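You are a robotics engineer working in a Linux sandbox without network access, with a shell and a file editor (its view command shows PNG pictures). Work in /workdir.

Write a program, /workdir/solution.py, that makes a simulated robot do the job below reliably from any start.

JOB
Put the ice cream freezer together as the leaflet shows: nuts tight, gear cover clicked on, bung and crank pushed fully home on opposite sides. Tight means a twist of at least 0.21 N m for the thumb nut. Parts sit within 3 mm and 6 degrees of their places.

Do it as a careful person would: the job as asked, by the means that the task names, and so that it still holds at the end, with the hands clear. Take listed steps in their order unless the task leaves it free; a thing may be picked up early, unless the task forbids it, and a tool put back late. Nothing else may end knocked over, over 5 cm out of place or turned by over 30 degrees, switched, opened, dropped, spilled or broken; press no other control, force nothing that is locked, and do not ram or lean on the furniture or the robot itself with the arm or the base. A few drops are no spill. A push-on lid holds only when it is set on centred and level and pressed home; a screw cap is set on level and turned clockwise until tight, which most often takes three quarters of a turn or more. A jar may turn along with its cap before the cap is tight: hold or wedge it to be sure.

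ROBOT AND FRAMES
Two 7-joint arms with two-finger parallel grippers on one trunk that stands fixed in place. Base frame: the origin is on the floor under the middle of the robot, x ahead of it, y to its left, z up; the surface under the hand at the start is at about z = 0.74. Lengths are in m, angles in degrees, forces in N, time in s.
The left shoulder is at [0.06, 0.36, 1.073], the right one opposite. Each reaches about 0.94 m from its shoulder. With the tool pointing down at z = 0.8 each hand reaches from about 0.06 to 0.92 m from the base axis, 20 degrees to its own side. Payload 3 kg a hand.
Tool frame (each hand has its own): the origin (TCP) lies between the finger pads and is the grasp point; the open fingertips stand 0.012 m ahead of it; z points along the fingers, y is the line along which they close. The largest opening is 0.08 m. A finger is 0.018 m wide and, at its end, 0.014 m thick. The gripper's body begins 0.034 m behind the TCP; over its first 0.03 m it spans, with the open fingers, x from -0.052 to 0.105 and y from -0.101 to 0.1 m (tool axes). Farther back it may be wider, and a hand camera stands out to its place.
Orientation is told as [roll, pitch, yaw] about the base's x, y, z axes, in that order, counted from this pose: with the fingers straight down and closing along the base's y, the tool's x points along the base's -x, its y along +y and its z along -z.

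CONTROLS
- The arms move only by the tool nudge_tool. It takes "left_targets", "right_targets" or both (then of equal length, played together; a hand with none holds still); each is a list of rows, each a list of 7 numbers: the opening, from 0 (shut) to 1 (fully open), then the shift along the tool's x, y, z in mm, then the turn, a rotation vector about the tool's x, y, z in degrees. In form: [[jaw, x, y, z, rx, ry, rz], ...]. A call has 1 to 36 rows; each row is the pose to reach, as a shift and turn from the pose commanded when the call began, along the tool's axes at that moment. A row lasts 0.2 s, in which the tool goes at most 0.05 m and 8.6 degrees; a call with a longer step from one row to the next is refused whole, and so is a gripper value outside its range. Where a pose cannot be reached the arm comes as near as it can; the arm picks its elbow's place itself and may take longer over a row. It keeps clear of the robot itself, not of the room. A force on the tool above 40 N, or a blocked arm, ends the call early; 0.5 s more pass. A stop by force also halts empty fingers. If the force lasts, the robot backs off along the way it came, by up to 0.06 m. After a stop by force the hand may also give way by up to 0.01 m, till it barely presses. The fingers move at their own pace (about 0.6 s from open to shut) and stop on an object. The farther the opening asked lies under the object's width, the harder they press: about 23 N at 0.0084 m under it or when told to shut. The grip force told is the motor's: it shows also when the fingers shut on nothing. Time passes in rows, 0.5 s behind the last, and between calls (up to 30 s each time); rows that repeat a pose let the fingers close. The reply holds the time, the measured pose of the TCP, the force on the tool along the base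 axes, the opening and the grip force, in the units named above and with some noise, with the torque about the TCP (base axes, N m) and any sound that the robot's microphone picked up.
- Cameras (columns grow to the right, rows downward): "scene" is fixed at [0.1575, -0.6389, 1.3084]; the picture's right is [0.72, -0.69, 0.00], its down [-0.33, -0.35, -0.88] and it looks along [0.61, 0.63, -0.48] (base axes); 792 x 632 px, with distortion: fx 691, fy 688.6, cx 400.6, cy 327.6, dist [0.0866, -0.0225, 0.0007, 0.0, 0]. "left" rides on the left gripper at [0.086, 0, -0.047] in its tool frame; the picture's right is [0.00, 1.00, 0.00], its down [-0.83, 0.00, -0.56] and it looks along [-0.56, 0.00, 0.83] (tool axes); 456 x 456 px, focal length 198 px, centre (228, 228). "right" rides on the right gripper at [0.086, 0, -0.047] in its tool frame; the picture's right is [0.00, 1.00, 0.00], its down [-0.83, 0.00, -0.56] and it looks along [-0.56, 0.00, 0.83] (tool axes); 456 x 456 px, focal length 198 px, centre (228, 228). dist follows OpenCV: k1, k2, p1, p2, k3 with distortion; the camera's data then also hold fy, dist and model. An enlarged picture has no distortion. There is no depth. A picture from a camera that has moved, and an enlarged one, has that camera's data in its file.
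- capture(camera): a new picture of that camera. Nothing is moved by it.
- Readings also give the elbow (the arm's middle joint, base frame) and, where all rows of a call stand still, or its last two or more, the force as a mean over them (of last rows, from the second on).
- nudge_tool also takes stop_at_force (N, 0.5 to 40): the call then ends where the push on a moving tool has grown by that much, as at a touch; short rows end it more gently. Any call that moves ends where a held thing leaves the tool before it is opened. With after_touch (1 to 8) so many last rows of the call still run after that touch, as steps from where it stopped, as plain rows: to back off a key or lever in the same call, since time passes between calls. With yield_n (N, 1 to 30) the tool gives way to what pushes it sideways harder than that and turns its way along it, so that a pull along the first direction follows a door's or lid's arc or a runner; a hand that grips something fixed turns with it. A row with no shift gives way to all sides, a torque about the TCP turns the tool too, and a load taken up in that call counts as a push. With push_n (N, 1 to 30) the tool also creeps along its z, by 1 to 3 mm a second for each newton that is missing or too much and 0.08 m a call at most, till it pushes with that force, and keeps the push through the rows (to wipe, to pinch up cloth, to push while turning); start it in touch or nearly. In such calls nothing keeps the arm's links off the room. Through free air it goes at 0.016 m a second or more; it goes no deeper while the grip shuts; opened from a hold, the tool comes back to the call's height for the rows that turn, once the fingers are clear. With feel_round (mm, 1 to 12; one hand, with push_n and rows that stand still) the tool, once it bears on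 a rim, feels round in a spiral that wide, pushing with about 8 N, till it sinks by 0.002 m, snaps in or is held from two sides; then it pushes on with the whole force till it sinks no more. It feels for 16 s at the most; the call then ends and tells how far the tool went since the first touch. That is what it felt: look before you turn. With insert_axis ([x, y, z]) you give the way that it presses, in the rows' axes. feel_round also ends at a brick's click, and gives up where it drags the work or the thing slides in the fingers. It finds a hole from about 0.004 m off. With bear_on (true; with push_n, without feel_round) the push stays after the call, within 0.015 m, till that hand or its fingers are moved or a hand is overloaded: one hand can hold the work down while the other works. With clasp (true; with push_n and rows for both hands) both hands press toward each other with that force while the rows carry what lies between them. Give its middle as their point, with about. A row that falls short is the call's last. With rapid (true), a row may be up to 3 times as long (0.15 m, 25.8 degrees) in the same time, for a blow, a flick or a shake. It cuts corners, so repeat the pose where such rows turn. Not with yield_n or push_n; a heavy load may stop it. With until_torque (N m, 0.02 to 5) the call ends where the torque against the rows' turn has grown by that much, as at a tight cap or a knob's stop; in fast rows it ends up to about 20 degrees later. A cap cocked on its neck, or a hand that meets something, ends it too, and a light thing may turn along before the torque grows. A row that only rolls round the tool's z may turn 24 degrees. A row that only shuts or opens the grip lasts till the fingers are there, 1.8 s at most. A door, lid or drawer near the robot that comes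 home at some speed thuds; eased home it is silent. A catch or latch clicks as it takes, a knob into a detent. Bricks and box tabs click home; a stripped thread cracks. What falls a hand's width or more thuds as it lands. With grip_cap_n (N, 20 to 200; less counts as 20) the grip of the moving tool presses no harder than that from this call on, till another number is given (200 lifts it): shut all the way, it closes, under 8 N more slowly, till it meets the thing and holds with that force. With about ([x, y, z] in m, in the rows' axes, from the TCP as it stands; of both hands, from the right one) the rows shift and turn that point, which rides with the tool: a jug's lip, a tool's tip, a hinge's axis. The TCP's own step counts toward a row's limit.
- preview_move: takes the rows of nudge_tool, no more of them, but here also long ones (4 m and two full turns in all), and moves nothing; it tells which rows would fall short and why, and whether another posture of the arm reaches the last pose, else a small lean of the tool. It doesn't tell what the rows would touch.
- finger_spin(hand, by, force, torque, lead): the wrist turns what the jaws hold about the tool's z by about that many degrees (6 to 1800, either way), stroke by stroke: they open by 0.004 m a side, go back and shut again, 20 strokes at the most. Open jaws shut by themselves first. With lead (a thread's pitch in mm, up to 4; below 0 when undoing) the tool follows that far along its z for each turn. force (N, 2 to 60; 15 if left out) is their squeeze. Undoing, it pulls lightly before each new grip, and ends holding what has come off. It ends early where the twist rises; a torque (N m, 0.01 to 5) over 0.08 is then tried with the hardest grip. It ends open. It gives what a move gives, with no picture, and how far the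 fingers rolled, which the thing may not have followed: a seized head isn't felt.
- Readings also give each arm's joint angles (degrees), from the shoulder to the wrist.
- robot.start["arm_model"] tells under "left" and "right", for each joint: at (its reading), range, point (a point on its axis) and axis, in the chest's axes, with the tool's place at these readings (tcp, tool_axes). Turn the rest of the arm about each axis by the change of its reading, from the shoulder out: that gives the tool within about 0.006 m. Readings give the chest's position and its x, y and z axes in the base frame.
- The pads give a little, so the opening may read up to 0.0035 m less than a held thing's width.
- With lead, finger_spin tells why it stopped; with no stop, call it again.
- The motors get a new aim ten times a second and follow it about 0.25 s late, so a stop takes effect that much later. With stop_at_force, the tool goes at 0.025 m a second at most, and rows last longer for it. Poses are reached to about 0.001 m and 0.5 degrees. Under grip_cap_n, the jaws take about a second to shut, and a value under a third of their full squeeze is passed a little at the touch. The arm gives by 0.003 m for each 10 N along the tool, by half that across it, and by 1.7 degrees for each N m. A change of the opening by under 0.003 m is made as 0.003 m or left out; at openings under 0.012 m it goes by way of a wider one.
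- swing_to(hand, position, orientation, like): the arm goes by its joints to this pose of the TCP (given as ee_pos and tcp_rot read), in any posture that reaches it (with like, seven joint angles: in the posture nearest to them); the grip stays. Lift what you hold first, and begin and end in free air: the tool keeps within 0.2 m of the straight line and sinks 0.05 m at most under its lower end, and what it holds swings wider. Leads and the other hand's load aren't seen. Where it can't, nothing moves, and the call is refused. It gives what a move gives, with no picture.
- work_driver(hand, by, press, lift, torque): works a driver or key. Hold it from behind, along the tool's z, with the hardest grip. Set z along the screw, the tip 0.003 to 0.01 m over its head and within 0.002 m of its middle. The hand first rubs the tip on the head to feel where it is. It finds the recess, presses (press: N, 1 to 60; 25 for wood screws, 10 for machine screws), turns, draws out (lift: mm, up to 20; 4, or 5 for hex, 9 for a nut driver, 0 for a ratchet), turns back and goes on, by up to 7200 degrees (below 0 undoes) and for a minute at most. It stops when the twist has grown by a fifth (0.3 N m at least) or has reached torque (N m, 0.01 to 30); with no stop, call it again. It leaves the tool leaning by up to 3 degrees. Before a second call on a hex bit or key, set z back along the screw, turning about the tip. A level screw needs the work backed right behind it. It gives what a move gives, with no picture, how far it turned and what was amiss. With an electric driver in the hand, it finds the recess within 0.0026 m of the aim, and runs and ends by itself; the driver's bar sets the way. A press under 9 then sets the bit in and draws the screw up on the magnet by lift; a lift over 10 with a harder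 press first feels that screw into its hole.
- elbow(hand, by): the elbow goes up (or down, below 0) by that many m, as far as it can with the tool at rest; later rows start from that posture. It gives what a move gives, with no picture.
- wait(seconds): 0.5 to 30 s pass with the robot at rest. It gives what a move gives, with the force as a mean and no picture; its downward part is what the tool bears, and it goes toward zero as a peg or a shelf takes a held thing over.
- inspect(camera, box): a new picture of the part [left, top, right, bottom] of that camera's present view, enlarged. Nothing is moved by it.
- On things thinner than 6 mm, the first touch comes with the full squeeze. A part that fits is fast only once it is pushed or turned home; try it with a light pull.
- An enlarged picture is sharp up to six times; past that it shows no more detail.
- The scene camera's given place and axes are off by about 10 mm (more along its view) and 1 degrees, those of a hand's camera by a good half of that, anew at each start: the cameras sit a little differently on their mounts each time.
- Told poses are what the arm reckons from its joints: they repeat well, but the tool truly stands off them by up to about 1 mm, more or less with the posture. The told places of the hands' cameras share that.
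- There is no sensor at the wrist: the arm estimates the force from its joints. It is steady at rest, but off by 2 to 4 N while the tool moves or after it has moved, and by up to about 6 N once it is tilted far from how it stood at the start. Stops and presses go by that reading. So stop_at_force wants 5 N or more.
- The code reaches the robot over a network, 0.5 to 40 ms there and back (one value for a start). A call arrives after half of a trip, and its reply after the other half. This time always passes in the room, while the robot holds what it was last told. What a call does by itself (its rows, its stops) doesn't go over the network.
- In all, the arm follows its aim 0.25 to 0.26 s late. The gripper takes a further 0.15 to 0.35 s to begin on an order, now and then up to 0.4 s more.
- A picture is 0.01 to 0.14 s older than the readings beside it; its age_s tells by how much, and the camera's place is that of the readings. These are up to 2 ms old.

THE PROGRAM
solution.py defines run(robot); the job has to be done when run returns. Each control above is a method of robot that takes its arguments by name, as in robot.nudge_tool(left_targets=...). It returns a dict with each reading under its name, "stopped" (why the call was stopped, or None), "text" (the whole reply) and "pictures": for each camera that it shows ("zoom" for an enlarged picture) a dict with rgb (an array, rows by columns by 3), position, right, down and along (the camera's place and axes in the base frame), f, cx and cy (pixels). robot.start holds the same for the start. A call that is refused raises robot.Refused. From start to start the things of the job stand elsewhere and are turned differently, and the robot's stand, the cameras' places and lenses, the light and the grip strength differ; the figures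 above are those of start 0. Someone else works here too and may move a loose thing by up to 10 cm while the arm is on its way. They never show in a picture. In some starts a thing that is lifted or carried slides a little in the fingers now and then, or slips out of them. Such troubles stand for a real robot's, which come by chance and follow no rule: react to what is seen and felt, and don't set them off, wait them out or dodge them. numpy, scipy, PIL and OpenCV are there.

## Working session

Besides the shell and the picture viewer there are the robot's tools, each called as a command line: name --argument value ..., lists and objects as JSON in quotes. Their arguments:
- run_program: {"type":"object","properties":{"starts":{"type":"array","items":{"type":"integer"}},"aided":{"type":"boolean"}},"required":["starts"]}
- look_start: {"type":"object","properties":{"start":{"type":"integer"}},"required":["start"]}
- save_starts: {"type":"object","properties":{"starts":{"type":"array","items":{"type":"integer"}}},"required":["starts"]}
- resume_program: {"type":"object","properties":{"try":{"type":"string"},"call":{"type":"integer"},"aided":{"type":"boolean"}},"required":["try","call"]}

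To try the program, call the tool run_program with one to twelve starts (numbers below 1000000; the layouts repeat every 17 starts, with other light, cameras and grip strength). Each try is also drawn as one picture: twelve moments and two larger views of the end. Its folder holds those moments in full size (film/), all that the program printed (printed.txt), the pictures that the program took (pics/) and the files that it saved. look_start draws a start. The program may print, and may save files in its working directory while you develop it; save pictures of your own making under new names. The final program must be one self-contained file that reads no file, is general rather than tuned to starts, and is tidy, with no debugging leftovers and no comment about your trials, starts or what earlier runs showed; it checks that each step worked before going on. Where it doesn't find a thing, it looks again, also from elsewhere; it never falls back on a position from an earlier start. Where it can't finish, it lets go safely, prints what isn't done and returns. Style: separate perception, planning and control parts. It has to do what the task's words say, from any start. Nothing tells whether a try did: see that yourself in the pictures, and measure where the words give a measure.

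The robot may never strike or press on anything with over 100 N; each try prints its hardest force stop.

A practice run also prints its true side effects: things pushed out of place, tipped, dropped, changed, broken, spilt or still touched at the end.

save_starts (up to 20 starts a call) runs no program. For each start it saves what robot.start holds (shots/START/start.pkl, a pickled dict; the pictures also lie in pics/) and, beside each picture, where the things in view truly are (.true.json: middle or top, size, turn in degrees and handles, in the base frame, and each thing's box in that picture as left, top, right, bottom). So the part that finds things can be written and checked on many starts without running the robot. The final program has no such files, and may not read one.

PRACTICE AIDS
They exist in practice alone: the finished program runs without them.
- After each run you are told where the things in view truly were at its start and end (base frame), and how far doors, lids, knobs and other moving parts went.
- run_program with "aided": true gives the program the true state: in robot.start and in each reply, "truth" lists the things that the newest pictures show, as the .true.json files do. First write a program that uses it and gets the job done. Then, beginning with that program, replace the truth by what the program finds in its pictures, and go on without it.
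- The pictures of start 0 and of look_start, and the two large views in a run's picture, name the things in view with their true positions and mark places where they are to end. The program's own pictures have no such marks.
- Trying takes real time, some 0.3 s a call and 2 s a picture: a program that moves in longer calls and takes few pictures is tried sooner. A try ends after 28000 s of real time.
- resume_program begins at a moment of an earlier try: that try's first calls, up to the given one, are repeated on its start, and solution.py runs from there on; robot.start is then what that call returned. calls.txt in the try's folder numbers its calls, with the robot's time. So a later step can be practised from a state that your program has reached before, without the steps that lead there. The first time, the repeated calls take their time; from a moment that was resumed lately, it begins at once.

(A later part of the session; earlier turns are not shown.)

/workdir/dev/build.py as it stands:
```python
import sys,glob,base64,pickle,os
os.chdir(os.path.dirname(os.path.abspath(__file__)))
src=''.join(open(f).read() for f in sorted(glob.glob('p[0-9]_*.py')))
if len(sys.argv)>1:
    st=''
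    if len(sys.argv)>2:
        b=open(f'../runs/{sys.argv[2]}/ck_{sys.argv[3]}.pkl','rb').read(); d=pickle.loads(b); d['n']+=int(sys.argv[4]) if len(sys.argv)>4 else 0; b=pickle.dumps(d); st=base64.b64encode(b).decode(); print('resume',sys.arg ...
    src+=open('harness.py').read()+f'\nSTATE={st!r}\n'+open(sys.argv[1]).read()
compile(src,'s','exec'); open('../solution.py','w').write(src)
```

```bash
cd /workdir/dev; cat p5_control.py p6_job.py
```

```text
# ----------------------------------------------------------------------------
# Control: moves the hands and takes pictures
# ----------------------------------------------------------------------------

class Trouble(Exception):
    """Something went otherwise than planned."""


class Rig:
    """The robot with its newest readings."""

    def __init__(self, robot):
        self.robot, self.reading = robot, robot.start
        self.hands = {side: Hand(self, side) for side in SIDES}
        self.clicks = 0

    def act(self, control, **arguments):
        """Runs a control; tells why it stopped early, if it did."""
        try:
            self.reading = getattr(self.robot, control)(**arguments)
        except self.robot.Refused as refusal:
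            raise Trouble(f"{control} was refused: {refusal}") from None
        self.clicks += sum("click" in line or "snap" in line for line in self.reading["text"].splitlines() if line.startswith("heard"))
        return self.reading["stopped"]

    def stance(self, side):
        return Stance(side, {key: hand.pose for key, hand in self.hands.items()},
                      {key: hand.gap for key, hand in self.hands.items()})

    def picture(self, side, box=None):
        if box is None:
            return self.robot.capture(camera=side)["pictures"][side]
        return self.robot.inspect(camera=side, box=[int(round(edge)) for edge in box])["pictures"]["zoom"]


class Hand:
    """One arm with its gripper."""

    def __init__(self, rig, side):
        self.rig, self.side = rig, side
        self.opening, self.held_width = FULL_GAP, 0.0

    def read(self, name):
        return self.rig.reading[f"{self.side}_{name}"]

    @property
    def pose(self):
        return tool_pose(self.read("ee_pos"), *self.read("tcp_rot")[::-1])

    @property
    def gap(self):
        return self.read("finger_gap")

    @property
    def slipped(self):
        """Whether the jaws have shut where they held something."""
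        return self.gap < self.held_width / 2

    @property
    def twist(self):
        """The torque on the tool against a turn about its z."""
        return -float(self.pose[:3, 2] @ self.read("wrist_torque"))

    @property
    def wound(self):
        """How far the wrist is turned about the tool's z from the middle of its range."""
        return (self.read("joint angles")[6] - ROLL_MIDDLE) * (1 if self.side == "right" else -1)

    def play(self, rows, **options):
        """Plays rows of shift (mm) and turn; tells why the call stopped, if it did."""
        targets = [[self.opening / FULL_GAP, *map(float, row)] for row in rows]
        stopped = self.rig.act("nudge_tool", **{f"{self.side}_targets": targets}, **options)
        if self.slipped:
            raise Trouble(f"the load slipped out of the {self.side} hand")
        return stopped

    def follow(self, poses, **options):
        while poses:
            steps = [inverse(self.pose) @ tool for tool in poses[:36]]
            steps = list(itertools.takewhile(lambda step: np.linalg.norm(rotation_of(step)) < 165, steps))
            if stopped := self.play([np.r_[step[:3, 3] / MM, rotation_of(step)] for step in steps], **options):
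                return stopped
            distance, angle = apart(self.pose, poses[len(steps) - 1])
            if distance > 0.015 or angle > 5:
                raise Trouble(f"the {self.side} arm fell short")
            poses = poses[len(steps):]
        return None

    def move(self, goal, step=0.02, angle=6.0, **options):
        return self.follow(sweep(self.pose, goal, step, angle), **options)

    def shift_by(self, offset, step=0.02, **options):
        return self.move(moved(self.pose, offset), step, **options)

    def set_jaws(self, opening):
        if (opening := min(opening, FULL_GAP)) != self.opening:
            self.opening, self.held_width = opening, 0.0
            self.play(np.zeros((2, 6)))

    def take_hold(self, width):
        """Shuts the jaws; tells whether they met something about that wide."""
        self.set_jaws(0.0)
        if max(width - 4.5 * MM, MM) < self.gap < width + 2.5 * MM:
            self.held_width = self.gap
        return self.held_width > 0

    def roll(self, degrees, opening, step=24.0, lead=0.0, **options):
        """Sets the jaws and turns the hand about its axis, going ahead by the lead for each turn."""
        self.opening, count = opening, max(int(np.ceil(abs(degrees) / step)), 1)
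        angles = np.r_[0, 0, np.arange(1, count + 1) / count * degrees]
        return self.play([(0, 0, lead / MM * angle / 360, 0, 0, angle) for angle in angles], **options)

    def stir(self, way, radius):
        """Pushes lightly along the way and circles once, so that the load drops into its hole."""
        across = radius * unit(np.cross(way, X + 2 * Y + 3 * Z))
        circle = [apply(turn(way, angle), across) for angle in range(0, 400, 24)]
        self.follow([moved(self.pose, 2.2 * MM * way + offset) for offset in [0, *circle, 0]])

    def press(self, point, way, force):
        """Presses on the point with the fingertips, along the way; tells whether the force was reached."""
        corners = np.array([(9, 0, 12), (-9, 0, 12)]) * MM @ self.pose[:3, :3].T
        touching = pose(point - max(corners, key=lambda corner: corner @ way), self.pose[:3, :3])
        self.move(moved(touching, -6 * MM * way), step=0.008)
        stopped = self.move(moved(touching, 0.06 * way), step=1.5 * MM, stop_at_force=force)
        self.shift_by(-0.02 * way, step=0.008)
        return bool(stopped)


# ----------------------------------------------------------------------------
# Skills: looking, travelling, picking up and setting down
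# ----------------------------------------------------------------------------

PARKED = {"left": tool_pose((0.42, 0.50, 1.12), -25, 5), "right": tool_pose((0.42, -0.50, 1.12), 25, 5)}
LOOKOUTS = {
    "left": [tool_pose((0.60, 0.42, 1.12)), tool_pose((0.66, 0.30, 1.12), -70), tool_pose((0.66, 0.12, 1.12), 45, 10)],
    "right": [tool_pose((0.62, -0.32, 1.12)), tool_pose((0.66, -0.17, 1.12), 70), tool_pose((0.62, -0.02, 1.12), -45, 10)],
}
TABLE_MIDDLE = np.array([(0.62, -0.1, 0.8), (0.62, 0.26, 0.8), (0.9, -0.1, 0.9), (0.9, 0.26, 0.9)])


class Worker:
    """The robot's skills with the parts on the table."""

    def __init__(self, robot):
        self.rig, self.scene = Rig(robot), Scene()
        self.hands, self.bracing = self.rig.hands, None
        self.last_seen, self.picked_from, self.shunned = {}, {}, []

    @property
    def tub(self):
        return self.scene["tub"]

    def other(self, hand):
        return self.hands["right" if hand.side == "left" else "left"]

    def load_of(self, hand):
        return next((thing for thing in self.scene.known() if thing.carrier is hand), None)

    def surroundings(self, but=(), hand=None):
        """The parts, but these and what they carry; with a hand, the other hand too. A lost tub counts where it last stood."""
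        solids = [(thing.shape, thing.pose) for thing in self.scene.known(but) if thing.carrier not in but]
        if not self.tub.known and self.tub in self.last_seen:
            solids += [(piece.shape, self.last_seen[self.tub] @ local) for piece, local in self.scene.pieces(self.tub).items()]
        if hand:
            solids.append((hand_shape(round(self.other(hand).gap, 3)), self.other(hand).pose))
        return Surroundings(solids, self.shunned)

    # Travelling

    def travel(self, hand, goal):
        load = self.load_of(hand)
        around = self.surroundings([load] if load else [], hand)
        poses = Router(hand.side, hand.pose, goal, max(hand.gap, hand.opening), load, around).plan()
        if poses is None:
            raise Trouble(f"no clear way for the {hand.side} hand")
        brisk, gentle = split_at_descent(hand.pose, poses)
        if hand.follow(brisk) or hand.follow(gentle, stop_at_force=15):
            raise Trouble(f"the {hand.side} hand was stopped on its way")

    def park(self, hand):
        if hand is not self.bracing and apart(hand.pose, PARKED[hand.side])[0] > 0.02:
            self.travel(hand, PARKED[hand.side])

    def reach(self, tools, opening, sides=SIDES):
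        """Brings a free hand to the handiest of these tool poses; gives that hand."""
        around, options = self.surroundings(), []
        for hand, tool in itertools.product((self.hands[side] for side in sides), tools):
            distance, angle = apart(hand.pose, tool)
            options.append((tool_cost(hand.side, [tool], opening, around) + 3 * distance + angle / 100, hand, tool))
        cost, hand, tool = min(options, key=lambda option: option[0])
        if not np.isfinite(cost):
            raise Trouble("no hand has room at the tub")
        self.park(self.other(hand))
        hand.opening = opening
        self.travel(hand, tool)
        return hand

    # Looking

    def look(self, hand, *subjects):
        """One picture for each subject: the whole view for None, else enlarged round these points."""
        stance, views = self.rig.stance(hand.side), []
        camera = hand.pose @ CAMERA @ twist(self.scene.mounts[hand.side])
        for points in subjects:
            box = None if points is None else box_round(apply(inverse(camera), points))
            if points is None or box is not None:
                views.append(self.scene.view(self.rig.picture(hand.side, box), stance))
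        return views

    def survey(self):
        """Finds the parts and calibrates both cameras on them."""
        self.scene = scene = Scene()
        wide, close = [], []
        for side, hand in self.hands.items():
            self.park(self.other(hand))
            for lookout in LOOKOUTS[side]:
                self.travel(hand, lookout)
                views = self.look(hand, None, TABLE_MIDDLE)
                wide.append(views[0])
                close += views[1:]
        if not scene.find_tub(wide):
            raise Trouble("the tub was not found")
        for thing in scene.things.values():
            if not thing.known:
                self.find(thing, wide)
        if not scene.calibrate([thing for thing in scene.known() if thing.carrier is None], wide + close):
            raise Trouble("the cameras could not be calibrated")

    def find(self, thing, views):
        if thing.name != "dasher":
            return self.scene.find(thing, views)
        block = self.scene["block"]
        if not (block.known and self.scene.confirm(block, views)):
            self.scene.find(block, views)
        return self.scene.find_dasher(views)

    def lose(self, thing):
        """Forgets where a part is; gives the trouble that this means."""
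        self.last_seen[thing] = thing.pose
        thing.put(None)
        return Trouble(f"the {thing.name} is not where it should be")

    def search(self, thing):
        """Looks for a part from one lookout after the other."""
        near, views = self.last_seen.get(thing, pose(TABLE_MIDDLE.mean(0)))[:3, 3], []
        for side in SIDES if near[1] > 0 else SIDES[::-1]:
            hand = self.hands[side]
            self.park(self.other(hand))
            for lookout in sorted(LOOKOUTS[side], key=lambda tool: np.linalg.norm(tool[:2, 3] - near[:2])):
                self.travel(hand, lookout)
                views += self.look(hand, None)
                if len(views) > 1 and self.find(thing, views):
                    return
        raise Trouble(f"the {thing.name} was not found")

    # Picking up and setting down

    def grip(self, hand, thing, grasp):
        self.park(self.other(hand))
        hand.opening = grasp.opening
        self.travel(hand, moved(thing.pose @ grasp.tool, HOVER * Z))
        views = self.look(hand, thing.outline)
        if not (self.scene.track_fitted if thing.carrier is self.tub else self.scene.confirm)(thing, views):
            raise self.lose(thing)
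        goal = thing.pose @ grasp.tool
        hand.move(moved(goal, 0.035 * Z))
        stopped = hand.move(moved(goal, 0.008 * Z), stop_at_force=10) or hand.move(goal, stop_at_force=10)
        if stopped or not hand.take_hold(grasp.width):
            self.let_go(hand, grasp.opening)
            raise self.lose(thing)
        if thing.carrier is not self.tub:
            self.picked_from[thing] = thing.pose, thing.carrier
        seen = inverse(hand.pose) @ thing.pose
        thing.put(hand.pose @ shift(y=-apply(seen, grasp.tool[:3, 3])[1]) @ seen, hand)

    def let_go(self, hand, opening, carrier=None, way=Z, distance=0.06):
        if load := self.load_of(hand):
            load.put(load.pose, carrier)
        hand.set_jaws(opening)
        hand.shift_by(way * 0.015, step=0.008)
        hand.shift_by(way * (distance - 0.015))

    def check_load(self, hand, views=None):
        thing = self.load_of(hand)
        if not self.scene.track_load(thing, views or self.look(hand, thing.outline)):
            raise Trouble(f"the {thing.name} does not sit well in the hand")

    def pick_up(self, thing, choice):
        hand = self.hands[choice.side]
        self.grip(hand, thing, choice.grasp)
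        hand.shift_by(0.01 * Z, step=0.005)
        hand.shift_by(0.02 * Z, step=0.01)
        self.check_load(hand)
        return hand

    def set_down(self, hand, where, carrier=None):
        thing = self.load_of(hand)
        self.travel(hand, moved(where @ inverse(thing.local), 0.025 * Z))
        hand.move(moved(where @ inverse(thing.local), -0.5 * MM * Z), stop_at_force=8)
        self.let_go(hand, hand.gap + 0.02)
        thing.put(where, carrier)
        if not self.scene.confirm(thing, self.look(hand, thing.outline)):
            raise self.lose(thing)

    def slide_tub(self, goal):
        """Slides and turns the tub, held by its rim or by a lug."""
        tub = self.tub

        def cost(side, grasp):
            tools = [where @ grasp.tool for where in [tub.pose] + sweep(tub.pose, goal, 0.04, 20)]
            if np.ptp([Posture.of(side, tool).roll for tool in tools]) > 200:
                return np.inf
            return (grasp.cost + 60 * drag_twist(tub.pose, goal, grasp.tool)
                    + tool_cost(side, tools[:1], grasp.opening, own) + tool_cost(side, tools, grasp.opening, around))

        for _ in range(4):
            distance, angle = apart(tub.pose, goal)
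            if distance < 0.015 and angle < 7:
                return
            around = self.surroundings([tub])
            own = Surroundings([(lugs_shape() if piece is tub else piece.shape, piece.pose) for piece in self.scene.pieces(tub)])
            options = [(cost(side, grasp), side, grasp) for side in SIDES for grasp in grasps_for(tub)]
            least, side, grasp = min(options, key=lambda option: option[0])
            if not np.isfinite(least):
                break
            hand = self.hands[side]
            self.grip(hand, tub, grasp)
            hold = inverse(tub.local)
            hand.follow([moved(where @ hold, 2 * MM * Z) for where in sweep(tub.pose, goal, 0.008, 3)] + [goal @ hold])
            self.let_go(hand, grasp.opening, distance=0.1)
            tub.put(tub.lying(*tub.position[:2], tub.yaw))
            if not self.scene.confirm(tub, self.look(hand, None), 0.028, 12):
                raise self.lose(tub)
        raise Trouble("the tub could not be brought within reach")

    # Getting out of trouble

    def recover(self):
        """Frees both hands and takes them up: a load goes back to where it was picked up."""
        self.rig.act("wait", seconds=1)
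        self.bracing = None
        for hand in self.hands.values():
            load = self.load_of(hand)
            if load and (hand.slipped or load is self.tub):
                self.lose(load)
            if not self.load_of(hand):
                hand.set_jaws(max(hand.opening, hand.gap + 0.012))
                if hand.pose[2, 3] < ABOVE_ALL - 0.01:
                    self.travel(hand, lifted(hand.side, hand.pose, ABOVE_ALL))
        for hand in self.hands.values():
            if load := self.load_of(hand):
                if not self.tub.known:
                    self.search(self.tub)
                self.park(self.other(hand))
                self.set_down(hand, *self.picked_from[load])

    def persist(self, task, *arguments, tries=8):
        """Does the task; after a trouble it frees the hands and starts the task again."""
        self.shunned = []
        for remaining in reversed(range(tries)):
            try:
                if remaining < tries - 1:
                    self.recover()
                return task(*arguments)
            except Trouble:
                self.shunned += [hand.pose for hand in self.hands.values()]
                if not remaining:
                    raise

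    def withdraw(self):
        """Lets go of everything, without dropping it, and takes the hands away."""
        with contextlib.suppress(Trouble):
            self.persist(self.recover, tries=2)
        for hand in self.hands.values():
            with contextlib.suppress(Trouble):
                if self.load_of(hand):
                    hand.move(moved(hand.pose, (TABLE - hand.pose[2, 3]) * Z), stop_at_force=8)
                    self.let_go(hand, hand.gap + 0.02)
                self.park(hand)
```

```bash
cd /workdir/dev; cat p7_assembly.py
```

```text
# ----------------------------------------------------------------------------
# The job, step by step as the leaflet shows it
# ----------------------------------------------------------------------------

BUNG_STATION = flat(0.695, 0.072, TABLE, -62)
BUILD_STATION = flat(0.672, 0.052, TABLE, -135)
FRAME_SEAT = 178.0
NUT_PITCH, NUT_OPENING, NUT_STROKE = 1.0 * MM, 0.036, 300.0
TIGHT, PUSH, PRESS = 0.25, 15.0, 32.0


@dataclass
class Brace:
    """Poses on the tub in which the open fingers of one hand take up a sideways push."""

    side: str
    tools: list
    opening: float


@dataclass
class Place:
    """Where a part goes, in the tub's frame, and how it gets there.

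    It is lined up with its guide at the given distances from its seat, has surely gone in once it
    is nearer than engaged, and is let go no nearer than release.
    """

    position: tuple
    guide: str
    distances: tuple
    engaged: float
    release: float = -3 * MM
    way: np.ndarray = field(default_factory=lambda: -Z)
    station: np.ndarray = field(default_factory=lambda: BUILD_STATION)
    brace: Brace = None

    @property
    def pose(self):
        return pose(np.array(self.position) * MM)

    @property
    def sides(self):
        return [side for side in SIDES if not self.brace or side != self.brace.side]


AT_WALL = Brace("right", [tool_pose((0.096, 0, 0.155), 0, tilt) for tilt in (10, 0, -8)], 0.06)
AT_HUB = Brace("left", [tool_pose((-0.046, 0, 0.195), 0, tilt) for tilt in (-12, -20)], 0.03)
PLACES = {
    "bung": Place((-SPOUT_END, 0, SPOUT_HEIGHT - 10), "tub", (0.035, 0.023), 0.012,
                  way=X, station=BUNG_STATION, brace=AT_WALL),
    "can": Place((0, 0, 14), "tub", (0.17,), 0.005),
    "dasher": Place((0, 0, 18), "can", (0.16,), 0.004),
    "lid": Place((0, 0, 146), "dasher", (0.076,), 0.008, 0.004),
    "frame": Place((0, 0, FRAME_SEAT), "tub", (0.045, 0.026), 0.004),
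    "first nut": Place((0, STUD_SPAN, FRAME_SEAT + FRAME_PLATE), "first stud", (0.034, 0.02), 0.008),
    "second nut": Place((0, -STUD_SPAN, FRAME_SEAT + FRAME_PLATE), "second stud", (0.034, 0.02), 0.008),
    "gear": Place((0, 0, FRAME_SEAT + FRAME_PLATE), "dasher", (0.064,), 0.005, 0.001),
    "cover": Place((0, 0, FRAME_SEAT + 17), "frame", (0.03,), 0.006),
    "crank": Place((SOCKET_END, 0, FRAME_SEAT + SOCKET_HEIGHT), "frame", (0.056, 0.044), 0.026, 0.016,
                   way=-X, brace=AT_HUB),
}
ORDER = list(PLACES)


def turns_of(thing):
    """The turns about its axis that leave the part as it was."""
    return [turn(Z, angle) for angle in np.arange(0, 360, thing.period or 15)]


class Fitting:
    """Plans how a part gets from the table to its seat."""

    def __init__(self, thing, seat, surroundings):
        place = PLACES[thing.name]
        back = -seat[:3, :3] @ place.way
        grasps = [grasp for grasp in grasps_for(thing) if not grasp.makeshift]
        self.planner = GraspPlanner(grasps, surroundings, place.sides)
        self.goals = [moved(seat, back * max(place.release + 2 * MM, 0)) @ spin for spin in turns_of(thing)]
        self.approach = back * place.distances[0]

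    def choose(self, start):
        return self.planner.choose(start, self.goals, self.approach)


class Assembly(Worker):
    """Puts the freezer together."""

    def __init__(self, robot):
        super().__init__(robot)
        self.to_do = list(ORDER)

    def build(self):
        self.persist(self.survey, tries=3)
        first, second = self.scene["first nut"], self.scene["second nut"]
        if first.known and second.known and first.position[1] > second.position[1]:
            first.local, second.local = second.local, first.local
        while self.to_do:
            self.rig.clicks = 0
            self.persist(self.fit, self.scene[self.to_do[0]])
            self.to_do.pop(0)

    def fit(self, thing):
        place = PLACES[thing.name]
        self.find_lost()
        choice = None if self.engaged(thing) else self.plan(thing)
        if place.brace:
            self.brace(place)
        if choice:
            self.insert(thing, choice)
        self.secure(thing)
        if place.brace:
            self.stop_bracing(place)
        self.verify(thing)

    # Where the parts belong

    def seat_of(self, thing):
        """The part's pose once it is fitted, as its guide stands."""
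        place = PLACES[thing.name]
        guide, seat = self.scene[place.guide], self.tub.pose @ place.pose
        if guide.kind == "stud":
            return moved(seat, (guide.position - seat[:3, 3]) * (1, 1, 0))
        if guide is self.tub:
            return seat
        spin = heading(guide.local) if guide.period else 0
        return self.tub.pose @ flat(*guide.local[:2, 3], 0, spin) @ place.pose

    def way_in(self, thing):
        return self.tub.pose[:3, :3] @ PLACES[thing.name].way

    def short(self, thing):
        """How far the part is from its seat, along its way in."""
        return float((self.seat_of(thing)[:3, 3] - thing.position) @ self.way_in(thing))

    def aside(self, thing):
        """How far the part is from its way in."""
        return float(np.linalg.norm(np.cross(self.seat_of(thing)[:3, 3] - thing.position, self.way_in(thing))))

    def engaged(self, thing):
        return thing.carrier is self.tub and self.short(thing) < PLACES[thing.name].engaged and self.aside(thing) < 3.5 * MM

    # Getting ready

    def find_lost(self):
        for thing in self.scene.things.values():
            if not thing.known and not self.fell_into_place(thing):
                self.search(thing)

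    def fell_into_place(self, thing):
        if thing.name != self.to_do[0] or thing not in self.last_seen:
            return False
        seat = self.seat_of(thing)
        if np.linalg.norm(np.cross((self.last_seen[thing] - seat)[:3, 3], self.way_in(thing))) > 0.04:
            return False
        thing.put(seat, self.tub)
        if not self.review(thing):
            thing.put(None)
        return thing.known

    def solids(self, but, station):
        """The parts, but these, as they would stand with the tub at that station."""
        there = station @ inverse(self.tub.pose)
        return [(other.shape, there @ other.pose if self.tub in (other, other.carrier) else other.pose)
                for other in self.scene.known(but)]

    def foresee(self, thing):
        """The part's fitting as it will be in its turn, with the tub at its station."""
        place, before = PLACES[thing.name], [self.scene[name] for name in ORDER[:ORDER.index(thing.name)]]
        fitted = [(other.shape, place.station @ PLACES[other.name].pose) for other in before]
        return Fitting(thing, place.station @ place.pose, Surroundings(fitted + self.solids([thing, *before], place.station)))

    def tub_track(self, radius, stations):
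        """Points on the table that lie within this radius of the tub's way to these stations."""
        stations = [self.tub.pose] + stations
        way = [self.tub.pose] + [where for a, b in zip(stations, stations[1:]) for where in sweep(a, b, 0.02, 180)]
        circle = np.array([turn(Z, angle)[:3, 0] for angle in range(0, 360, 6)])
        return np.vstack([where[:3, 3] + share * radius * circle for where in way for share in (0.3, 0.65, 1)])

    def loose(self):
        """The parts that still lie on the table."""
        return [self.scene[name] for name in self.to_do if self.scene[name].known and self.scene[name].carrier is None]

    def in_tubs_way(self, station):
        track = cKDTree(self.tub_track(0.09, [station])[:, :2])
        return [thing for thing in self.loose() if track.query(thing.outline[:, :2])[0].min() < 0.008]

    def set_aside(self, thing, other_choice=None):
        """Moves a part to a free place from which it can be fitted in its turn; tells whether that was possible."""
        fitting, planner = self.foresee(thing), GraspPlanner(grasps_for(thing), self.surroundings([thing]))
        if thing.name == "dasher" or not planner.access(thing.pose) or not fitting.choose(None):
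            return False
        taken = [apply(other.pose, other.shape.skin(6 * MM)[0]) for other in self.scene.known([thing])]
        taken.append(self.tub_track(0.12, [PLACES[name].station for name in self.to_do[:2]]))
        options = []
        for place in free_places(thing, np.vstack(taken))[::3]:
            goals = [thing.lying(*place, thing.yaw + angle) for angle in range(0, 360, 30)]
            for group in ([goal] for goal in goals) if thing.period else [goals]:
                if other_choice and other_choice.blocked_by(thing.shape, group[0]):
                    continue
                if (later := fitting.choose(group[0])) and (now := planner.choose(thing.pose, group)):
                    options.append((later.cost + now.cost + 8 * np.linalg.norm(place - thing.spot[:2]), now))
            if len(options) > (24 if thing.period else 8):
                break
        if options:
            choice = min(options, key=lambda option: option[0])[1]
            self.set_down(self.pick_up(thing, choice), choice.goal)
        return bool(options)

    def make_room(self, thing, choose):
        """Moves the neighbours without which a choice can be made; tells whether any was moved."""
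        neighbours = sorted(set(self.loose()) - {thing}, key=lambda other: np.linalg.norm(other.spot - thing.spot))
        for group in [[other] for other in neighbours] + [neighbours]:
            if choice := choose(self.surroundings([thing, *group])):
                if any(self.set_aside(other, choice) for other in group if choice.blocked_by(other.shape, other.pose)):
                    return True
        return False

    def shove_tub(self, thing):
        """Slides the tub away from a part that lies too near it; tells whether that was possible."""
        away = (self.tub.position - thing.spot) * (1, 1, 0)
        for distance, angle in itertools.product((0.05, 0.09, 0.13), (0, 35, -35, 70, -70)):
            goal = moved(self.tub.pose, distance * apply(turn(Z, angle), unit(away)))
            if 0.63 < goal[0, 3] < 0.8 and set(self.in_tubs_way(goal)) <= {thing}:
                planner = GraspPlanner(grasps_for(thing), Surroundings(self.solids([thing], goal)))
                if planner.access(thing.pose):
                    self.slide_tub(goal)
                    return True
        return False

    def bring_tub(self, station):
        """Clears the tub's way and its station, and slides it there."""
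        for name in self.to_do[:2]:
            for thing in self.in_tubs_way(PLACES[name].station):
                self.set_aside(thing)
        for thing in self.loose():
            if not self.foresee(thing).choose(thing.pose):
                self.set_aside(thing)
        self.slide_tub(station)

    def plan(self, thing):
        """The hand and the grasp for fitting the part, after moving what has to be moved."""
        def fitting(around):
            return Fitting(thing, self.seat_of(thing), around)

        def access(around):
            return GraspPlanner(grasps_for(thing), around).access(thing.pose)

        station = PLACES[thing.name].station
        for _ in range(5):
            distance, angle = apart(self.tub.pose, station)
            if distance > 0.03 or angle > 15:
                self.bring_tub(station)
            around = self.surroundings([thing])
            if choice := fitting(around).choose(thing.pose):
                return choice
            if not fitting(around).choose(None):
                helped = self.make_room(thing, lambda others: fitting(others).choose(None))
            elif not access(around):
                helped = self.make_room(thing, access) or self.shove_tub(thing)
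            else:
                helped = self.set_aside(thing)
            if not helped:
                self.bring_tub(station)
        raise Trouble(f"no grasp serves for the {thing.name}")

    # Putting in

    def see_tub(self, views):
        if not self.scene.track_tub(views):
            raise self.lose(self.tub)

    def brace(self, place):
        """Sets open fingers against the far side, so that the tub cannot slide away under a push."""
        brace, tub = place.brace, self.tub
        tools = [tub.pose @ moved(tool @ turn(Z, flip), 6 * MM * place.way) for tool in brace.tools for flip in (180, 0)]
        around = self.surroundings()
        hold = inverse(tub.pose) @ min(tools, key=lambda tool: tool_cost(brace.side, [tool], brace.opening, around))
        hand = self.reach([moved(tub.pose @ hold, 0.05 * Z)], brace.opening, [brace.side])
        self.see_tub(self.look(hand, tub.outline))
        if hand.move(tub.pose @ hold, stop_at_force=10):
            raise Trouble("the bracing hand met something")
        hand.move(tub.pose @ moved(hold, -9 * MM * place.way), step=0.002, stop_at_force=6)
        self.bracing = hand

    def stop_bracing(self, place):
        hand, self.bracing = self.bracing, None
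        hand.shift_by(8 * MM * self.tub.pose[:3, :3] @ place.way)
        hand.shift_by(0.07 * Z)

    def sight(self, hand, thing):
        """Measures the tub, the part's guide and the part in the hand in the same pictures."""
        guide, way = self.scene[PLACES[thing.name].guide], self.way_in(thing)
        ahead = thing.outline + way * min(self.short(thing), 0.04)
        views = self.look(hand, self.tub.outline, np.vstack([thing.outline, ahead]))
        self.check_load(hand, views)
        self.see_tub(views)
        if guide is not self.tub:
            self.scene.track_fitted(guide, views)

    def aim(self, thing, spin, distance):
        """The tool pose that holds the part this far short of its seat."""
        return moved(self.seat_of(thing) @ spin, -distance * self.way_in(thing)) @ inverse(thing.local)

    def line_up(self, hand, thing, spin):
        """Comes nearer in stages, at each measuring anew till the part has stayed put in the fingers."""
        for distance in PLACES[thing.name].distances:
            hand.move(self.aim(thing, spin, distance), step=0.006, stop_at_force=10)
            for _ in range(3):
                before = thing.local
                self.sight(hand, thing)
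                slid, swung = apart(before, thing.local)
                if hand.move(self.aim(thing, spin, distance), step=0.006, angle=2, stop_at_force=10):
                    raise Trouble(f"the {thing.name} met something on its way")
                if slid < 3 * MM and swung < 3:
                    break
            else:
                raise Trouble(f"the {thing.name} keeps sliding in the fingers")

    def push_in(self, hand, thing, spin):
        """Pushes the part toward its seat, stirring it where it catches; tells whether it went in."""
        place = PLACES[thing.name]
        if self.short(thing) > 0.05:
            hand.move(self.aim(thing, spin, 0.028), step=0.008, stop_at_force=10)
        for radius in (0, 1.3 * MM, 2.4 * MM):
            if radius:
                hand.stir(self.way_in(thing), radius)
            hand.move(self.aim(thing, spin, place.release), step=1.5 * MM, stop_at_force=PUSH)
            if self.short(thing) < place.engaged:
                return True
        return False

    def back_out(self, hand, thing):
        hand.shift_by(min(self.short(thing) - PLACES[thing.name].distances[0], 0) * self.way_in(thing), step=0.006)

    def insert(self, thing, choice):
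        spin = pose(axes=(inverse(self.seat_of(thing)) @ choice.goal)[:3, :3])
        hand = self.pick_up(thing, choice)
        self.travel(hand, self.aim(thing, spin, PLACES[thing.name].distances[0]))
        for _ in range(3):
            self.line_up(hand, thing, spin)
            if self.push_in(hand, thing, spin):
                away = {"bung": -self.way_in(thing), "crank": -hand.pose[:3, 2]}.get(thing.name, Z)
                self.let_go(hand, choice.grasp.width + 0.014, self.tub, away, 0.04)
                return
            self.back_out(hand, thing)
        raise Trouble(f"the {thing.name} does not go in")

    # Making fast

    def secure(self, thing):
        if thing.kind == "nut":
            self.tighten(thing)
        elif thing.kind == "lid":
            self.press_home(thing, (0, 0, 28), [0], 0.016)
        elif thing.kind == "cover":
            self.press_home(thing, (0, 0, 41.5), [0, -15], 0.0)
            if not self.rig.clicks:
                raise Trouble("the cover did not click")
        elif thing.kind == "bung":
            self.press_home(thing, (-18, 0, 10), [38], 0.0)
        elif thing.kind == "crank":
            self.press_home(thing, (26, 0, 0), [8], 0.0)

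    def press_home(self, thing, point, pitches, gap):
        """Pushes the part along its way in with the fingertips, at this point of it (mm)."""
        place, way, point = PLACES[thing.name], self.way_in(thing), apply(thing.pose, np.array(point) * MM)
        yaws = [heading(pose(axes=np.c_[-way, Y, Z]))] if place.brace else range(0, 360, 15)
        tools = [tool_pose(point - 0.024 * way, yaw, pitch) @ turn(Z, flip) for yaw in yaws for pitch in pitches for flip in (0, 180)]
        hand = self.reach(tools, gap + 0.014, place.sides)
        hand.set_jaws(gap)
        pressed = hand.press(point, way, PRESS)
        hand.set_jaws(0.04)
        thing.put(moved(thing.pose, self.short(thing) * way), self.tub)
        if not pressed:
            raise Trouble(f"the {thing.name} could not be pressed home")

    def see_nut(self, hand, nut):
        if not self.scene.track_fitted(nut, self.look(hand, nut.outline), -Z):
            raise self.lose(nut)
        return nut.position

    def tighten(self, nut):
        """Turns the nut down its stud, stroke by stroke, till the fingers feel it hold."""
        hand = self.reach([tool_pose(nut.position + 0.04 * Z, yaw) for yaw in range(0, 360, 15)], NUT_OPENING)
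        hand.roll(30 - hand.wound, NUT_OPENING)
        seen = self.see_nut(hand, nut)
        hand.roll(-180, NUT_OPENING)
        middle = (seen + self.see_nut(hand, nut)) / 2
        if hand.move(pose(middle + 0.0125 * Z, upright(hand.pose)[:3, :3]), step=0.004, stop_at_force=10):
            raise Trouble(f"the hand met the {nut.name}")
        for _ in range(12):
            hand.roll(-NUT_STROKE / 2 - hand.wound, NUT_OPENING)
            hand.roll(15, 0.0)
            if hand.gap < 0.02:
                raise self.lose(nut)
            if hand.roll(NUT_STROKE - 15, 0.0, lead=NUT_PITCH, until_torque=TIGHT + 0.03) and self.holds_fast(hand):
                nut.put(moved(nut.pose, -self.short(nut) * Z), self.tub)
                self.let_go(hand, 0.04)
                return
        raise Trouble(f"the {nut.name} does not get tight")

    @staticmethod
    def holds_fast(hand):
        """Turns on slowly; tells whether the nut stands still, its corners forcing the jaws apart under a tight twist."""
        if hand.wound > NUT_STROKE / 2 - 65:
            hand.roll(-90, NUT_OPENING)
        twists, gaps = [], []
        for _ in range(10):
            hand.roll(7, 0.0, step=3.5)
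            twists.append(hand.twist)
            gaps.append(hand.gap)
            if gaps[-1] > min(gaps) + 0.9 * MM and sum(twist > TIGHT for twist in twists) > 1:
                return True
        return False

    # Checking

    def review(self, thing):
        """Looks at a part on the tub with an empty hand; tells whether it shows there."""
        top = np.r_[thing.position[:2], thing.outline[:, 2].max()]
        tools = [aimed_at(top, distance, yaw, pitch) for distance in (0.17, 0.23) for yaw in range(0, 360, 15) for pitch in (0, -20)]
        back = inverse(self.tub.pose)
        tools = [tool for tool in tools if not self.tub.shape.hides(apply(back, [top]), (back @ tool @ CAMERA)[:3, 3]).any()]
        hand = self.reach(tools, 0.06)
        views = self.look(hand, self.tub.outline, thing.outline[thing.outline[:, 2] > top[2] - 0.05])
        self.see_tub(views)
        return self.scene.track_fitted(thing, views, self.way_in(thing))

    def verify(self, thing):
        if not self.review(thing):
            raise self.lose(thing)
        if self.short(thing) > 2.5 * MM or not self.engaged(thing):
            raise Trouble(f"the {thing.name} is not home")
        thing.landmark = thing.kind == "frame"


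def run(robot):
    job = Assembly(robot)
    try:
        job.build()
    except Trouble as trouble:
        print(f"Stopped: {trouble}. Not done: {', '.join(job.to_do)}.")
    else:
        print("The freezer is put together.")
    finally:
        job.withdraw()
```

```bash
cd /workdir/dev; ls; cat harness.py 2>/dev/null || cat build.py; cat ed.py; cat mock.py; ls ../runs | tail -30
```

```text
M0.pkl
base0.py
build.py
e1.py
e2.py
e3.py
e4.py
ed.py
g1.py
g2.py
g3.py
g4.py
g5.py
harness.py
lg.sh
load.py
m1.pkl
m1.py
m2.py
m3.py
m4.py
m5.py
m6.py
m7.py
m8.py
meas.py
mock.py
mont.py
off.py
old
p1_geometry.py
p2_parts.py
p3_perception.py
p4_planning.py
p5_control.py
p6_job.py
p7_assembly.py
replay.py
shapes_par.py
sv.py
sv2.py
t1.py
t10.py
t2.py
t3.py
t4.py
t5.py
t6.py
t7.py
t8.py
t9.py
tn.py
vm.py
x.py


# ---- development harness (not part of the final program) ----
import pickle, time, base64, traceback, re
class Tap:
    def __init__(s, robot, n0): s.r=robot; s.n=n0; s.start=robot.start; s.Refused=robot.Refused; s.truth={}; s.log=open('log.txt','w'); s.clock=0
    def __getattr__(s, name):
        def f(**k):
            t=time.time()
            try: r=getattr(s.r,name)(**k)
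            finally: s.n+=1
            s.clock=r.get('clock',s.clock)
            for x in r.get('truth') or []: s.truth[x['name']+(str(sum('nut' in y['name'] and y['centre'][1]>x['centre'][1] for y in r['truth'])) if 'nut' in x['name'] else '')]=x
            if name not in('inspect','capture','preview_move'):
                h=k.get('hand') or ('left' if 'left_targets' in k else 'right'); rows=k.get(h+'_targets',[])
                rest=' | '.join(l for l in r['text'].split('\n') if l and not l.startswith(('left_','right_','chest','clock','left joints allow','right joints allow','stopped')))
                print(s.n,name,h,len(rows),np.round(rows[-1],1).tolist() if rows else '',{a:b for a,b in k.items() if 'targets' not in a},'->',r[h+'_ee_pos'],r[h+'_tcp_rot'],'F',r[h+'_contact_force'],'gap',r[h+'_finger_gap'],round(r[h+'_grip_force']),'t',s.clock,(r['stopped'] or '').replace('; the commanded pose is now the measured one','').replace('the force on the tool changed by as much as was asked','FORCE'),rest,(lambda o:('OTHER',r[o+'_ee_pos'],r[o+'_contact_force']) if np.linalg.norm(r[o+'_contact_force'])>6 else '')('left' if h=='right' else 'right'),'%.1fs'%(time.time()-t),file=s.log,flush=True)
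            return r
        return f
JOB=None; SHOTS=[]
def say(*a): print('##',f'[{JOB.rig.robot.n}]',*a,file=JOB.rig.robot.log,flush=True)
def state_of(job):
    sc=job.scene; nm=lambda c: getattr(c,'side',None) or getattr(c,'name',None)
    return dict(things={n:(t.local,nm(t.carrier)) for n,t in sc.things.items()},mounts=sc.mounts,tc=sc.table_colours,op={s:h.opening for s,h in job.hands.items()},held={s:h.held_width for s,h in job.hands.items()},
        n=job.rig.robot.n,reading={k:v for k,v in job.rig.reading.items() if k not in('pictures',)},to_do=job.to_do,seen={t.name:p for t,p in job.last_seen.items()},picked={t.name:(p,nm(c)) for t,(p,c) in job.picked_from.items()},bracing=nm(job.bracing))
def checkpoint(name):
    pickle.dump(state_of(JOB),open(f'ck_{name}.pkl','wb')); say('checkpoint',name)
def restore(job,st):
    sc=job.scene; by=lambda c: job.hands.get(c) or sc.things.get(c)
    for n,(l,c) in st['things'].items(): sc[n].local=l; sc[n].carrier=by(c)
    sc.mounts=st['mounts']; sc.table_colours=st['tc']
    for s,h in job.hands.items(): h.opening=st['op'][s]; h.held_width=st.get('held',{}).get(s,0)
    sc['frame'].landmark='frame' not in st['to_do']; job.to_do=list(st.get('to_do',job.to_do)); job.last_seen={sc[n]:p if p.ndim==2 else pose(p) for n,p in st.get('seen',{}).items()}; job.picked_from={sc[n]:(p,by(c)) for n,(p,c) in st.get('picked',{}).items()}; job.bracing=by(st.get('bracing'))
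    if 'left_ee_pos' not in job.rig.reading: job.rig.reading=st['reading']
def fmt(T): return 'None' if T is None else '%s rot %s'%(np.round(T[:3,3]/MM,1),np.round(Rotation.from_matrix(T[:3,:3]).as_euler('xyz',degrees=True),1))
def overlay(sc,view,things,k=1):
    im=cv2.resize(view.rgb,None,fx=k,fy=k,interpolation=cv2.INTER_CUBIC).copy()
    for t in things:
        if not t.known: continue
        w=sc.pose_in(view,t); P=sc.edge_points(view,t,w)[0]
        for u in sc.project(view,apply(w,P)): cv2.circle(im,tuple(int(x) for x in ((u+.5)*k-.5)*16),14*k,(255,0,255),-1,cv2.LINE_AA,4)
    return im
NV=[0]
def dump(views,things,tag):
    for v in views:
        NV[0]+=1; im=overlay(JOB.scene,v,things); cv2.putText(im,f'{NV[0]} {tag}',(3,14),0,.5,(255,255,0),1)
        cv2.imwrite(f'v{NV[0]:03d}.jpg',im[...,::-1],[1,90])
_vi=View.__init__
def _init(s,p,st): _vi(s,p,st); s.picture=p
View.__init__=_init
def wrap_method(cls,name,before=None,after=None):
    raw=cls.__dict__[name]; static=isinstance(raw,staticmethod); f=raw.__func__ if static else raw
    def g(*a,**k):
        if before: before(*a,**k)
        r=f(*a,**k)
        if after: after(r,*a,**k)
        return r
    setattr(cls,name,staticmethod(g) if static else g)
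LAST=[None]
wrap_method(Scene,'agreement',after=lambda r,*a:LAST.__setitem__(0,r))
def _shown(r,s,thing,views):
    print('#  agree',thing.name,np.round(LAST[0],2),'' if r else 'NO',getattr(thing.carrier,'side',None) or getattr(thing.carrier,'name',''),fmt(thing.local),'v%d'%(NV[0]+1),file=JOB.rig.robot.log,flush=True); dump(views[-3:],[thing],thing.name)
wrap_method(Scene,'shows',after=_shown)
def _found(r,s,thing,views):
    say('find',thing.name,len(views),fmt(thing.local),np.round(s.agreement(thing,views),2) if r else '')
    if JOB.last_seen: dump(views[-2:],[thing],'find '+thing.name)
wrap_method(Scene,'find',after=_found)
def truth(*names):
    for k,t in JOB.rig.robot.truth.items():
        if any(n in k for n in names): say('TRUTH',k,t['centre'],t['yaw'],t['tilt'],t['foot_top_z'])
def _trouble(s,*a):
    Exception.__init__(s,*a); say('TROUBLE',*a,[f'{f.name}' for f in traceback.extract_stack()[:-1] if f.name not in('g','<module>','run','experiment','build','persist')][-5:]); print(JOB.rig.robot.n,JOB.to_do[:1],*a)
Trouble.__init__=_trouble
wrap_method(Assembly,'fit',before=lambda s,t:(checkpoint(t.name.replace(' ','')+'_%d'%s.rig.robot.n)),after=lambda r,s,t:(say('DONE',t.name,fmt(t.local),'short %.1f'%(s.short(t)/MM),'clicks',s.rig.clicks),truth('tub',t.kind)))
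wrap_method(Worker,'recover',before=lambda s:checkpoint('recover_%d'%s.rig.robot.n))
wrap_method(Worker,'grip',before=lambda s,h,t,g:say('grip',t.name,h.side,fmt(t.pose@g.tool)))
wrap_method(Worker,'set_down',before=lambda s,h,w,c=None:say('set_down',s.load_of(h).name,fmt(w)))
wrap_method(Worker,'let_go',before=lambda s,h,o,c=None,*a,**k:c and say('release',s.load_of(h).name,fmt(inverse(s.seat_of(s.load_of(h)))@s.load_of(h).pose)))
wrap_method(Hand,'stir',before=lambda h,w,r:say('FEEL',JOB.load_of(h).name,fmt(inverse(JOB.seat_of(JOB.load_of(h)))@JOB.load_of(h).pose)))
TW=[]
_tw=Hand.twist.fget
Hand.twist=property(lambda h:(TW.append(_tw(h)),TW[-1])[1])
wrap_method(Assembly,'holds_fast',after=lambda r,h:(say('twists',np.round(TW,2),r),TW.clear()))
def run(robot):
    global JOB
    np.set_printoptions(suppress=True,linewidth=200)
    st=pickle.loads(base64.b64decode(STATE)) if STATE else None
    JOB=Assembly(Tap(robot,st['n'] if st else 0)); t=time.time()
    if st:
        restore(JOB,st); d=[np.linalg.norm(np.subtract(JOB.rig.reading[h+'_ee_pos'],st['reading'][h+'_ee_pos'])) for h in SIDES]
        say('replay off by',np.round(np.array(d)/MM,1))
        if max(d)>.006: print('DIVERGED'); return
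    try: experiment(JOB); print('ALL DONE')
    except Exception as e: print('STOP',JOB.rig.robot.n,repr(e),[f'{f.name}:{f.lineno}' for f in traceback.extract_tb(e.__traceback__)][2:]); say(traceback.format_exc())
    finally:
        if not JOB.to_do or st is None: JOB.withdraw()
    say('real s',round(time.time()-t))
def go_on(j,tries=8):
    while j.to_do:
        j.rig.clicks=0; j.persist(j.fit,j.scene[j.to_do[0]],tries=tries); j.to_do.pop(0)
def sub(f,a,b,n=1):
    s=open(f).read(); assert s.count(a)==n,(f,s.count(a),a[:60]); open(f,'w').write(s.replace(a,b))
def between(f,a,b,new):
    s=open(f).read(); assert s.count(a)==1,(f,s.count(a),a); i=s.index(a); j=s.index(b,i+len(a)) if b else len(s); open(f,'w').write(s[:i]+new+s[j:])
P1,P2,P3,P4,P5,P6,P7=sorted(__import__('glob').glob('p[1-7]_*.py'))
# kinematic dry run: perfect perception, no physics
exec(open('load.py').read())
import json,sys,time,traceback
np.set_printoptions(suppress=True,linewidth=200)
def fmt(T): return '%s rot %s'%(np.round(T[:3,3]/MM).astype(int),np.round(Rotation.from_matrix(T[:3,:3]).as_euler('xyz',degrees=True)).astype(int))
def true_pose(t):
    n=t['name'].split()[-1]; x,y,z=t['centre']
    T=flat(x,y,t['foot_top_z'][0],t['yaw'])
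    if n=='frame': T=T@shift(-.035)
    if n=='tub': T=T@shift(-.003)
    if n=='crank': T=flat(x,y,.752,t['yaw'])@turn(X,90)@shift(-.028,0,.036)
    return n,T
def layout(k):
    seen={}
    for f in glob.glob(f'../shots/{k}/pics/000_*.true.json'):
        for t in json.load(open(f))['things']: seen[t['name'],tuple(t['centre'])]=t
    out={}
    for t in sorted(seen.values(),key=lambda t:t['centre'][1]):
        n,T=true_pose(t)
        if n=='nut': n='second nut' if 'first nut' in out else 'first nut'
        out[n]=T
    if 'block' not in out: out['block']=moved(out['dasher'],-.004*Z)
    return out
class Fake:
    class Refused(Exception): pass
    def __init__(s):
        s.T={'left':tool_pose((.516,.283,1.079)),'right':tool_pose((.66,-.19,1.139))}; s.gap={h:.08 for h in SIDES}; s.n=0; s.rows=0; s.pics=0; s.flags=[]; s.j7={h:0 for h in SIDES}; s.start=s.read()
    def read(s,stop=None):
        r={'stopped':stop,'text':'heard: click'}
        for h in SIDES:
            r[h+'_ee_pos']=s.T[h][:3,3]; r[h+'_tcp_rot']=Rotation.from_matrix((s.T[h]@DOWN)[:3,:3]).as_euler('xyz',degrees=True); r[h+'_finger_gap']=s.gap[h]
            r[h+'_joint angles']=[0]*6+[Posture.of(h,s.T[h]).roll+ROLL_MIDDLE]; r[h+'_wrist_torque']=-.4*s.T[h][:3,2]; r[h+'_contact_force']=np.zeros(3)
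        return r
    def wait(s,**k): return s.read()
    def nudge_tool(s,**k):
        s.n+=1; h='left' if 'left_targets' in k else 'right'; rows=np.array(k[h+'_targets']); T0=s.T[h]; prev=T0; s.rows+=len(rows)
        assert 1<=len(rows)<=36,len(rows)
        hand=J.hands[h]; load=J.load_of(hand)
        for row in rows:
            T=T0@twist(np.r_[row[1:4]*MM,np.radians(row[4:])]); d,a=apart(prev,T); r=rotation_of(inverse(prev)@T)
            assert d<=.05 and (a<=8.6 or (a<=24.001 and abs(r[2])>.99*a and d<.002)),(d,a)
            p=Posture.of(h,T)
            if not p.possible(0): s.flags.append((s.n,h,'posture slack %.0f bend %.0f roll %.0f swivel %.0f'%(p.slack/MM,p.bend,p.roll,p.swivel),where()))
            prev=T
            if load is None or load.name!='tub': pass
            s.T[h]=T
        if 'until_torque' in k: return s.read('torque')
        if k.get('stop_at_force',0)>30: return s.read('force')
        w=rows[-1][0]*.08
        if w<1e-6:
            near=[(apart(s.T[h],t.pose@g.tool)[0],g.width) for t in J.scene.known() if t.kind not in('stud','block') for g in grasps_for(t)] if s.gap[h]>0 and not load else []
            w=s.gap[h] if load else min(near)[1] if near and min(near)[0]<.004 else 0
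        s.gap[h]=w
        return s.read()
def where(): return '>'.join(f.name for f in traceback.extract_stack() if f.name in('fit','plan','bring_tub','slide_tub','set_aside','make_room','insert','brace','tighten','press_home','review','grip','park','travel','let_go','set_down','pick_up','recover','search','right','turn_over'))
LOG=[]
def wrapm(cls,name,f):
    o=getattr(cls,name)
    def g(*a,**k): f(*a,**k); return o(*a,**k)
    setattr(cls,name,g)
wrapm(Worker,'grip',lambda s,h,t,g:LOG.append('%s/%s'%(t.name.replace(' nut',''),h.side[0])))
wrapm(Worker,'set_down',lambda s,h,w,c=None:LOG.append('(down %d,%d)'%tuple(w[:2,3]/MM)))
def _tr(s,*a): Exception.__init__(s,*a); LOG.append('!!%s [%s]'%(a[0],where()))
Trouble.__init__=_tr
def _look(s,h,*a): s.rig.robot.pics+=len(a); return []
Worker.look=_look
Assembly.holds_fast=staticmethod(lambda h:True)
Scene.confirm=lambda s,*a,**k:True
Scene.track=lambda s,*a,**k:True
Scene.track_fitted=lambda s,*a,**k:True
Scene.find=lambda s,t,v:(t.put(s.last[t]),True)[1]
def displace(sc,rng,t):
    others=Surroundings([(o.shape,o.pose) for o in sc.known([t]) if o.carrier is not t])
    for _ in range(50):
        a=rng.uniform(0,6.28); w=moved(t.pose,rng.uniform(.04,.1)*np.array([np.cos(a),np.sin(a),0])); o=apply(w,np.vstack(t.shape.hulls()))
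        if others.room_for(t.shape,w)>.005 and o[:,0].min()>.53 and o[:,0].max()<.93: t.put(w); return 'moved %s to %s'%(t.name,fmt(w))
def dry(k,seed=0):
    global J
    LOG.clear(); R=Fake(); J=Assembly(R); sc=J.scene; t=time.time(); note=''
    def survey():
        for n,T in layout(k).items():
            if n in sc.things: sc[n].put(T)
        sc['dasher'].put(sc['dasher'].pose,sc['block'])
        if seed:
            rng=np.random.RandomState(seed*100+k)
            for n in rng.choice([n for n in ORDER if n!='dasher'],2,replace=False): LOG.append(str(displace(sc,rng,sc[n])))
        for h in J.hands.values(): J.park(h)
    J.survey=survey; J.search=lambda t:(_ for _ in ()).throw(RuntimeError('lost '+t.name))
    J.persist=lambda task,*a,tries=0:task(*a)
    try: J.build(); J.withdraw(); res='ok'
    except Exception as e: res='FAIL %r %s'%(e,[f'{f.name}:{f.lineno}' for f in traceback.extract_tb(e.__traceback__)][-4:])
    print(f'layout {k}/{seed}: {res} calls {R.n} rows {R.rows} pics {R.pics} {time.time()-t:.0f}s\n   ',' '.join(LOG))
    seen=set()
    for f in R.flags:
        if f[0] not in seen: seen.add(f[0]); print('    flag',*f)
    sys.stdout.flush()
if __name__=='__main__':
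    for a in sys.argv[1:]:
        dry(*map(int,a.split('/')))
018_start0
019_start0
020_start0
021_start1
021_start2
022_start1
023_start1
024_start1
025_start1
026_start1
027_start1
028_start1
029_start1
030_start1
031_start37
031_start38
031_start39
031_start42
032_start43
032_start44
032_start47
032_start50
033_start44
033_start50
033_start51
033_start52
033_start53
033_start54
033_start55
033_start56
```

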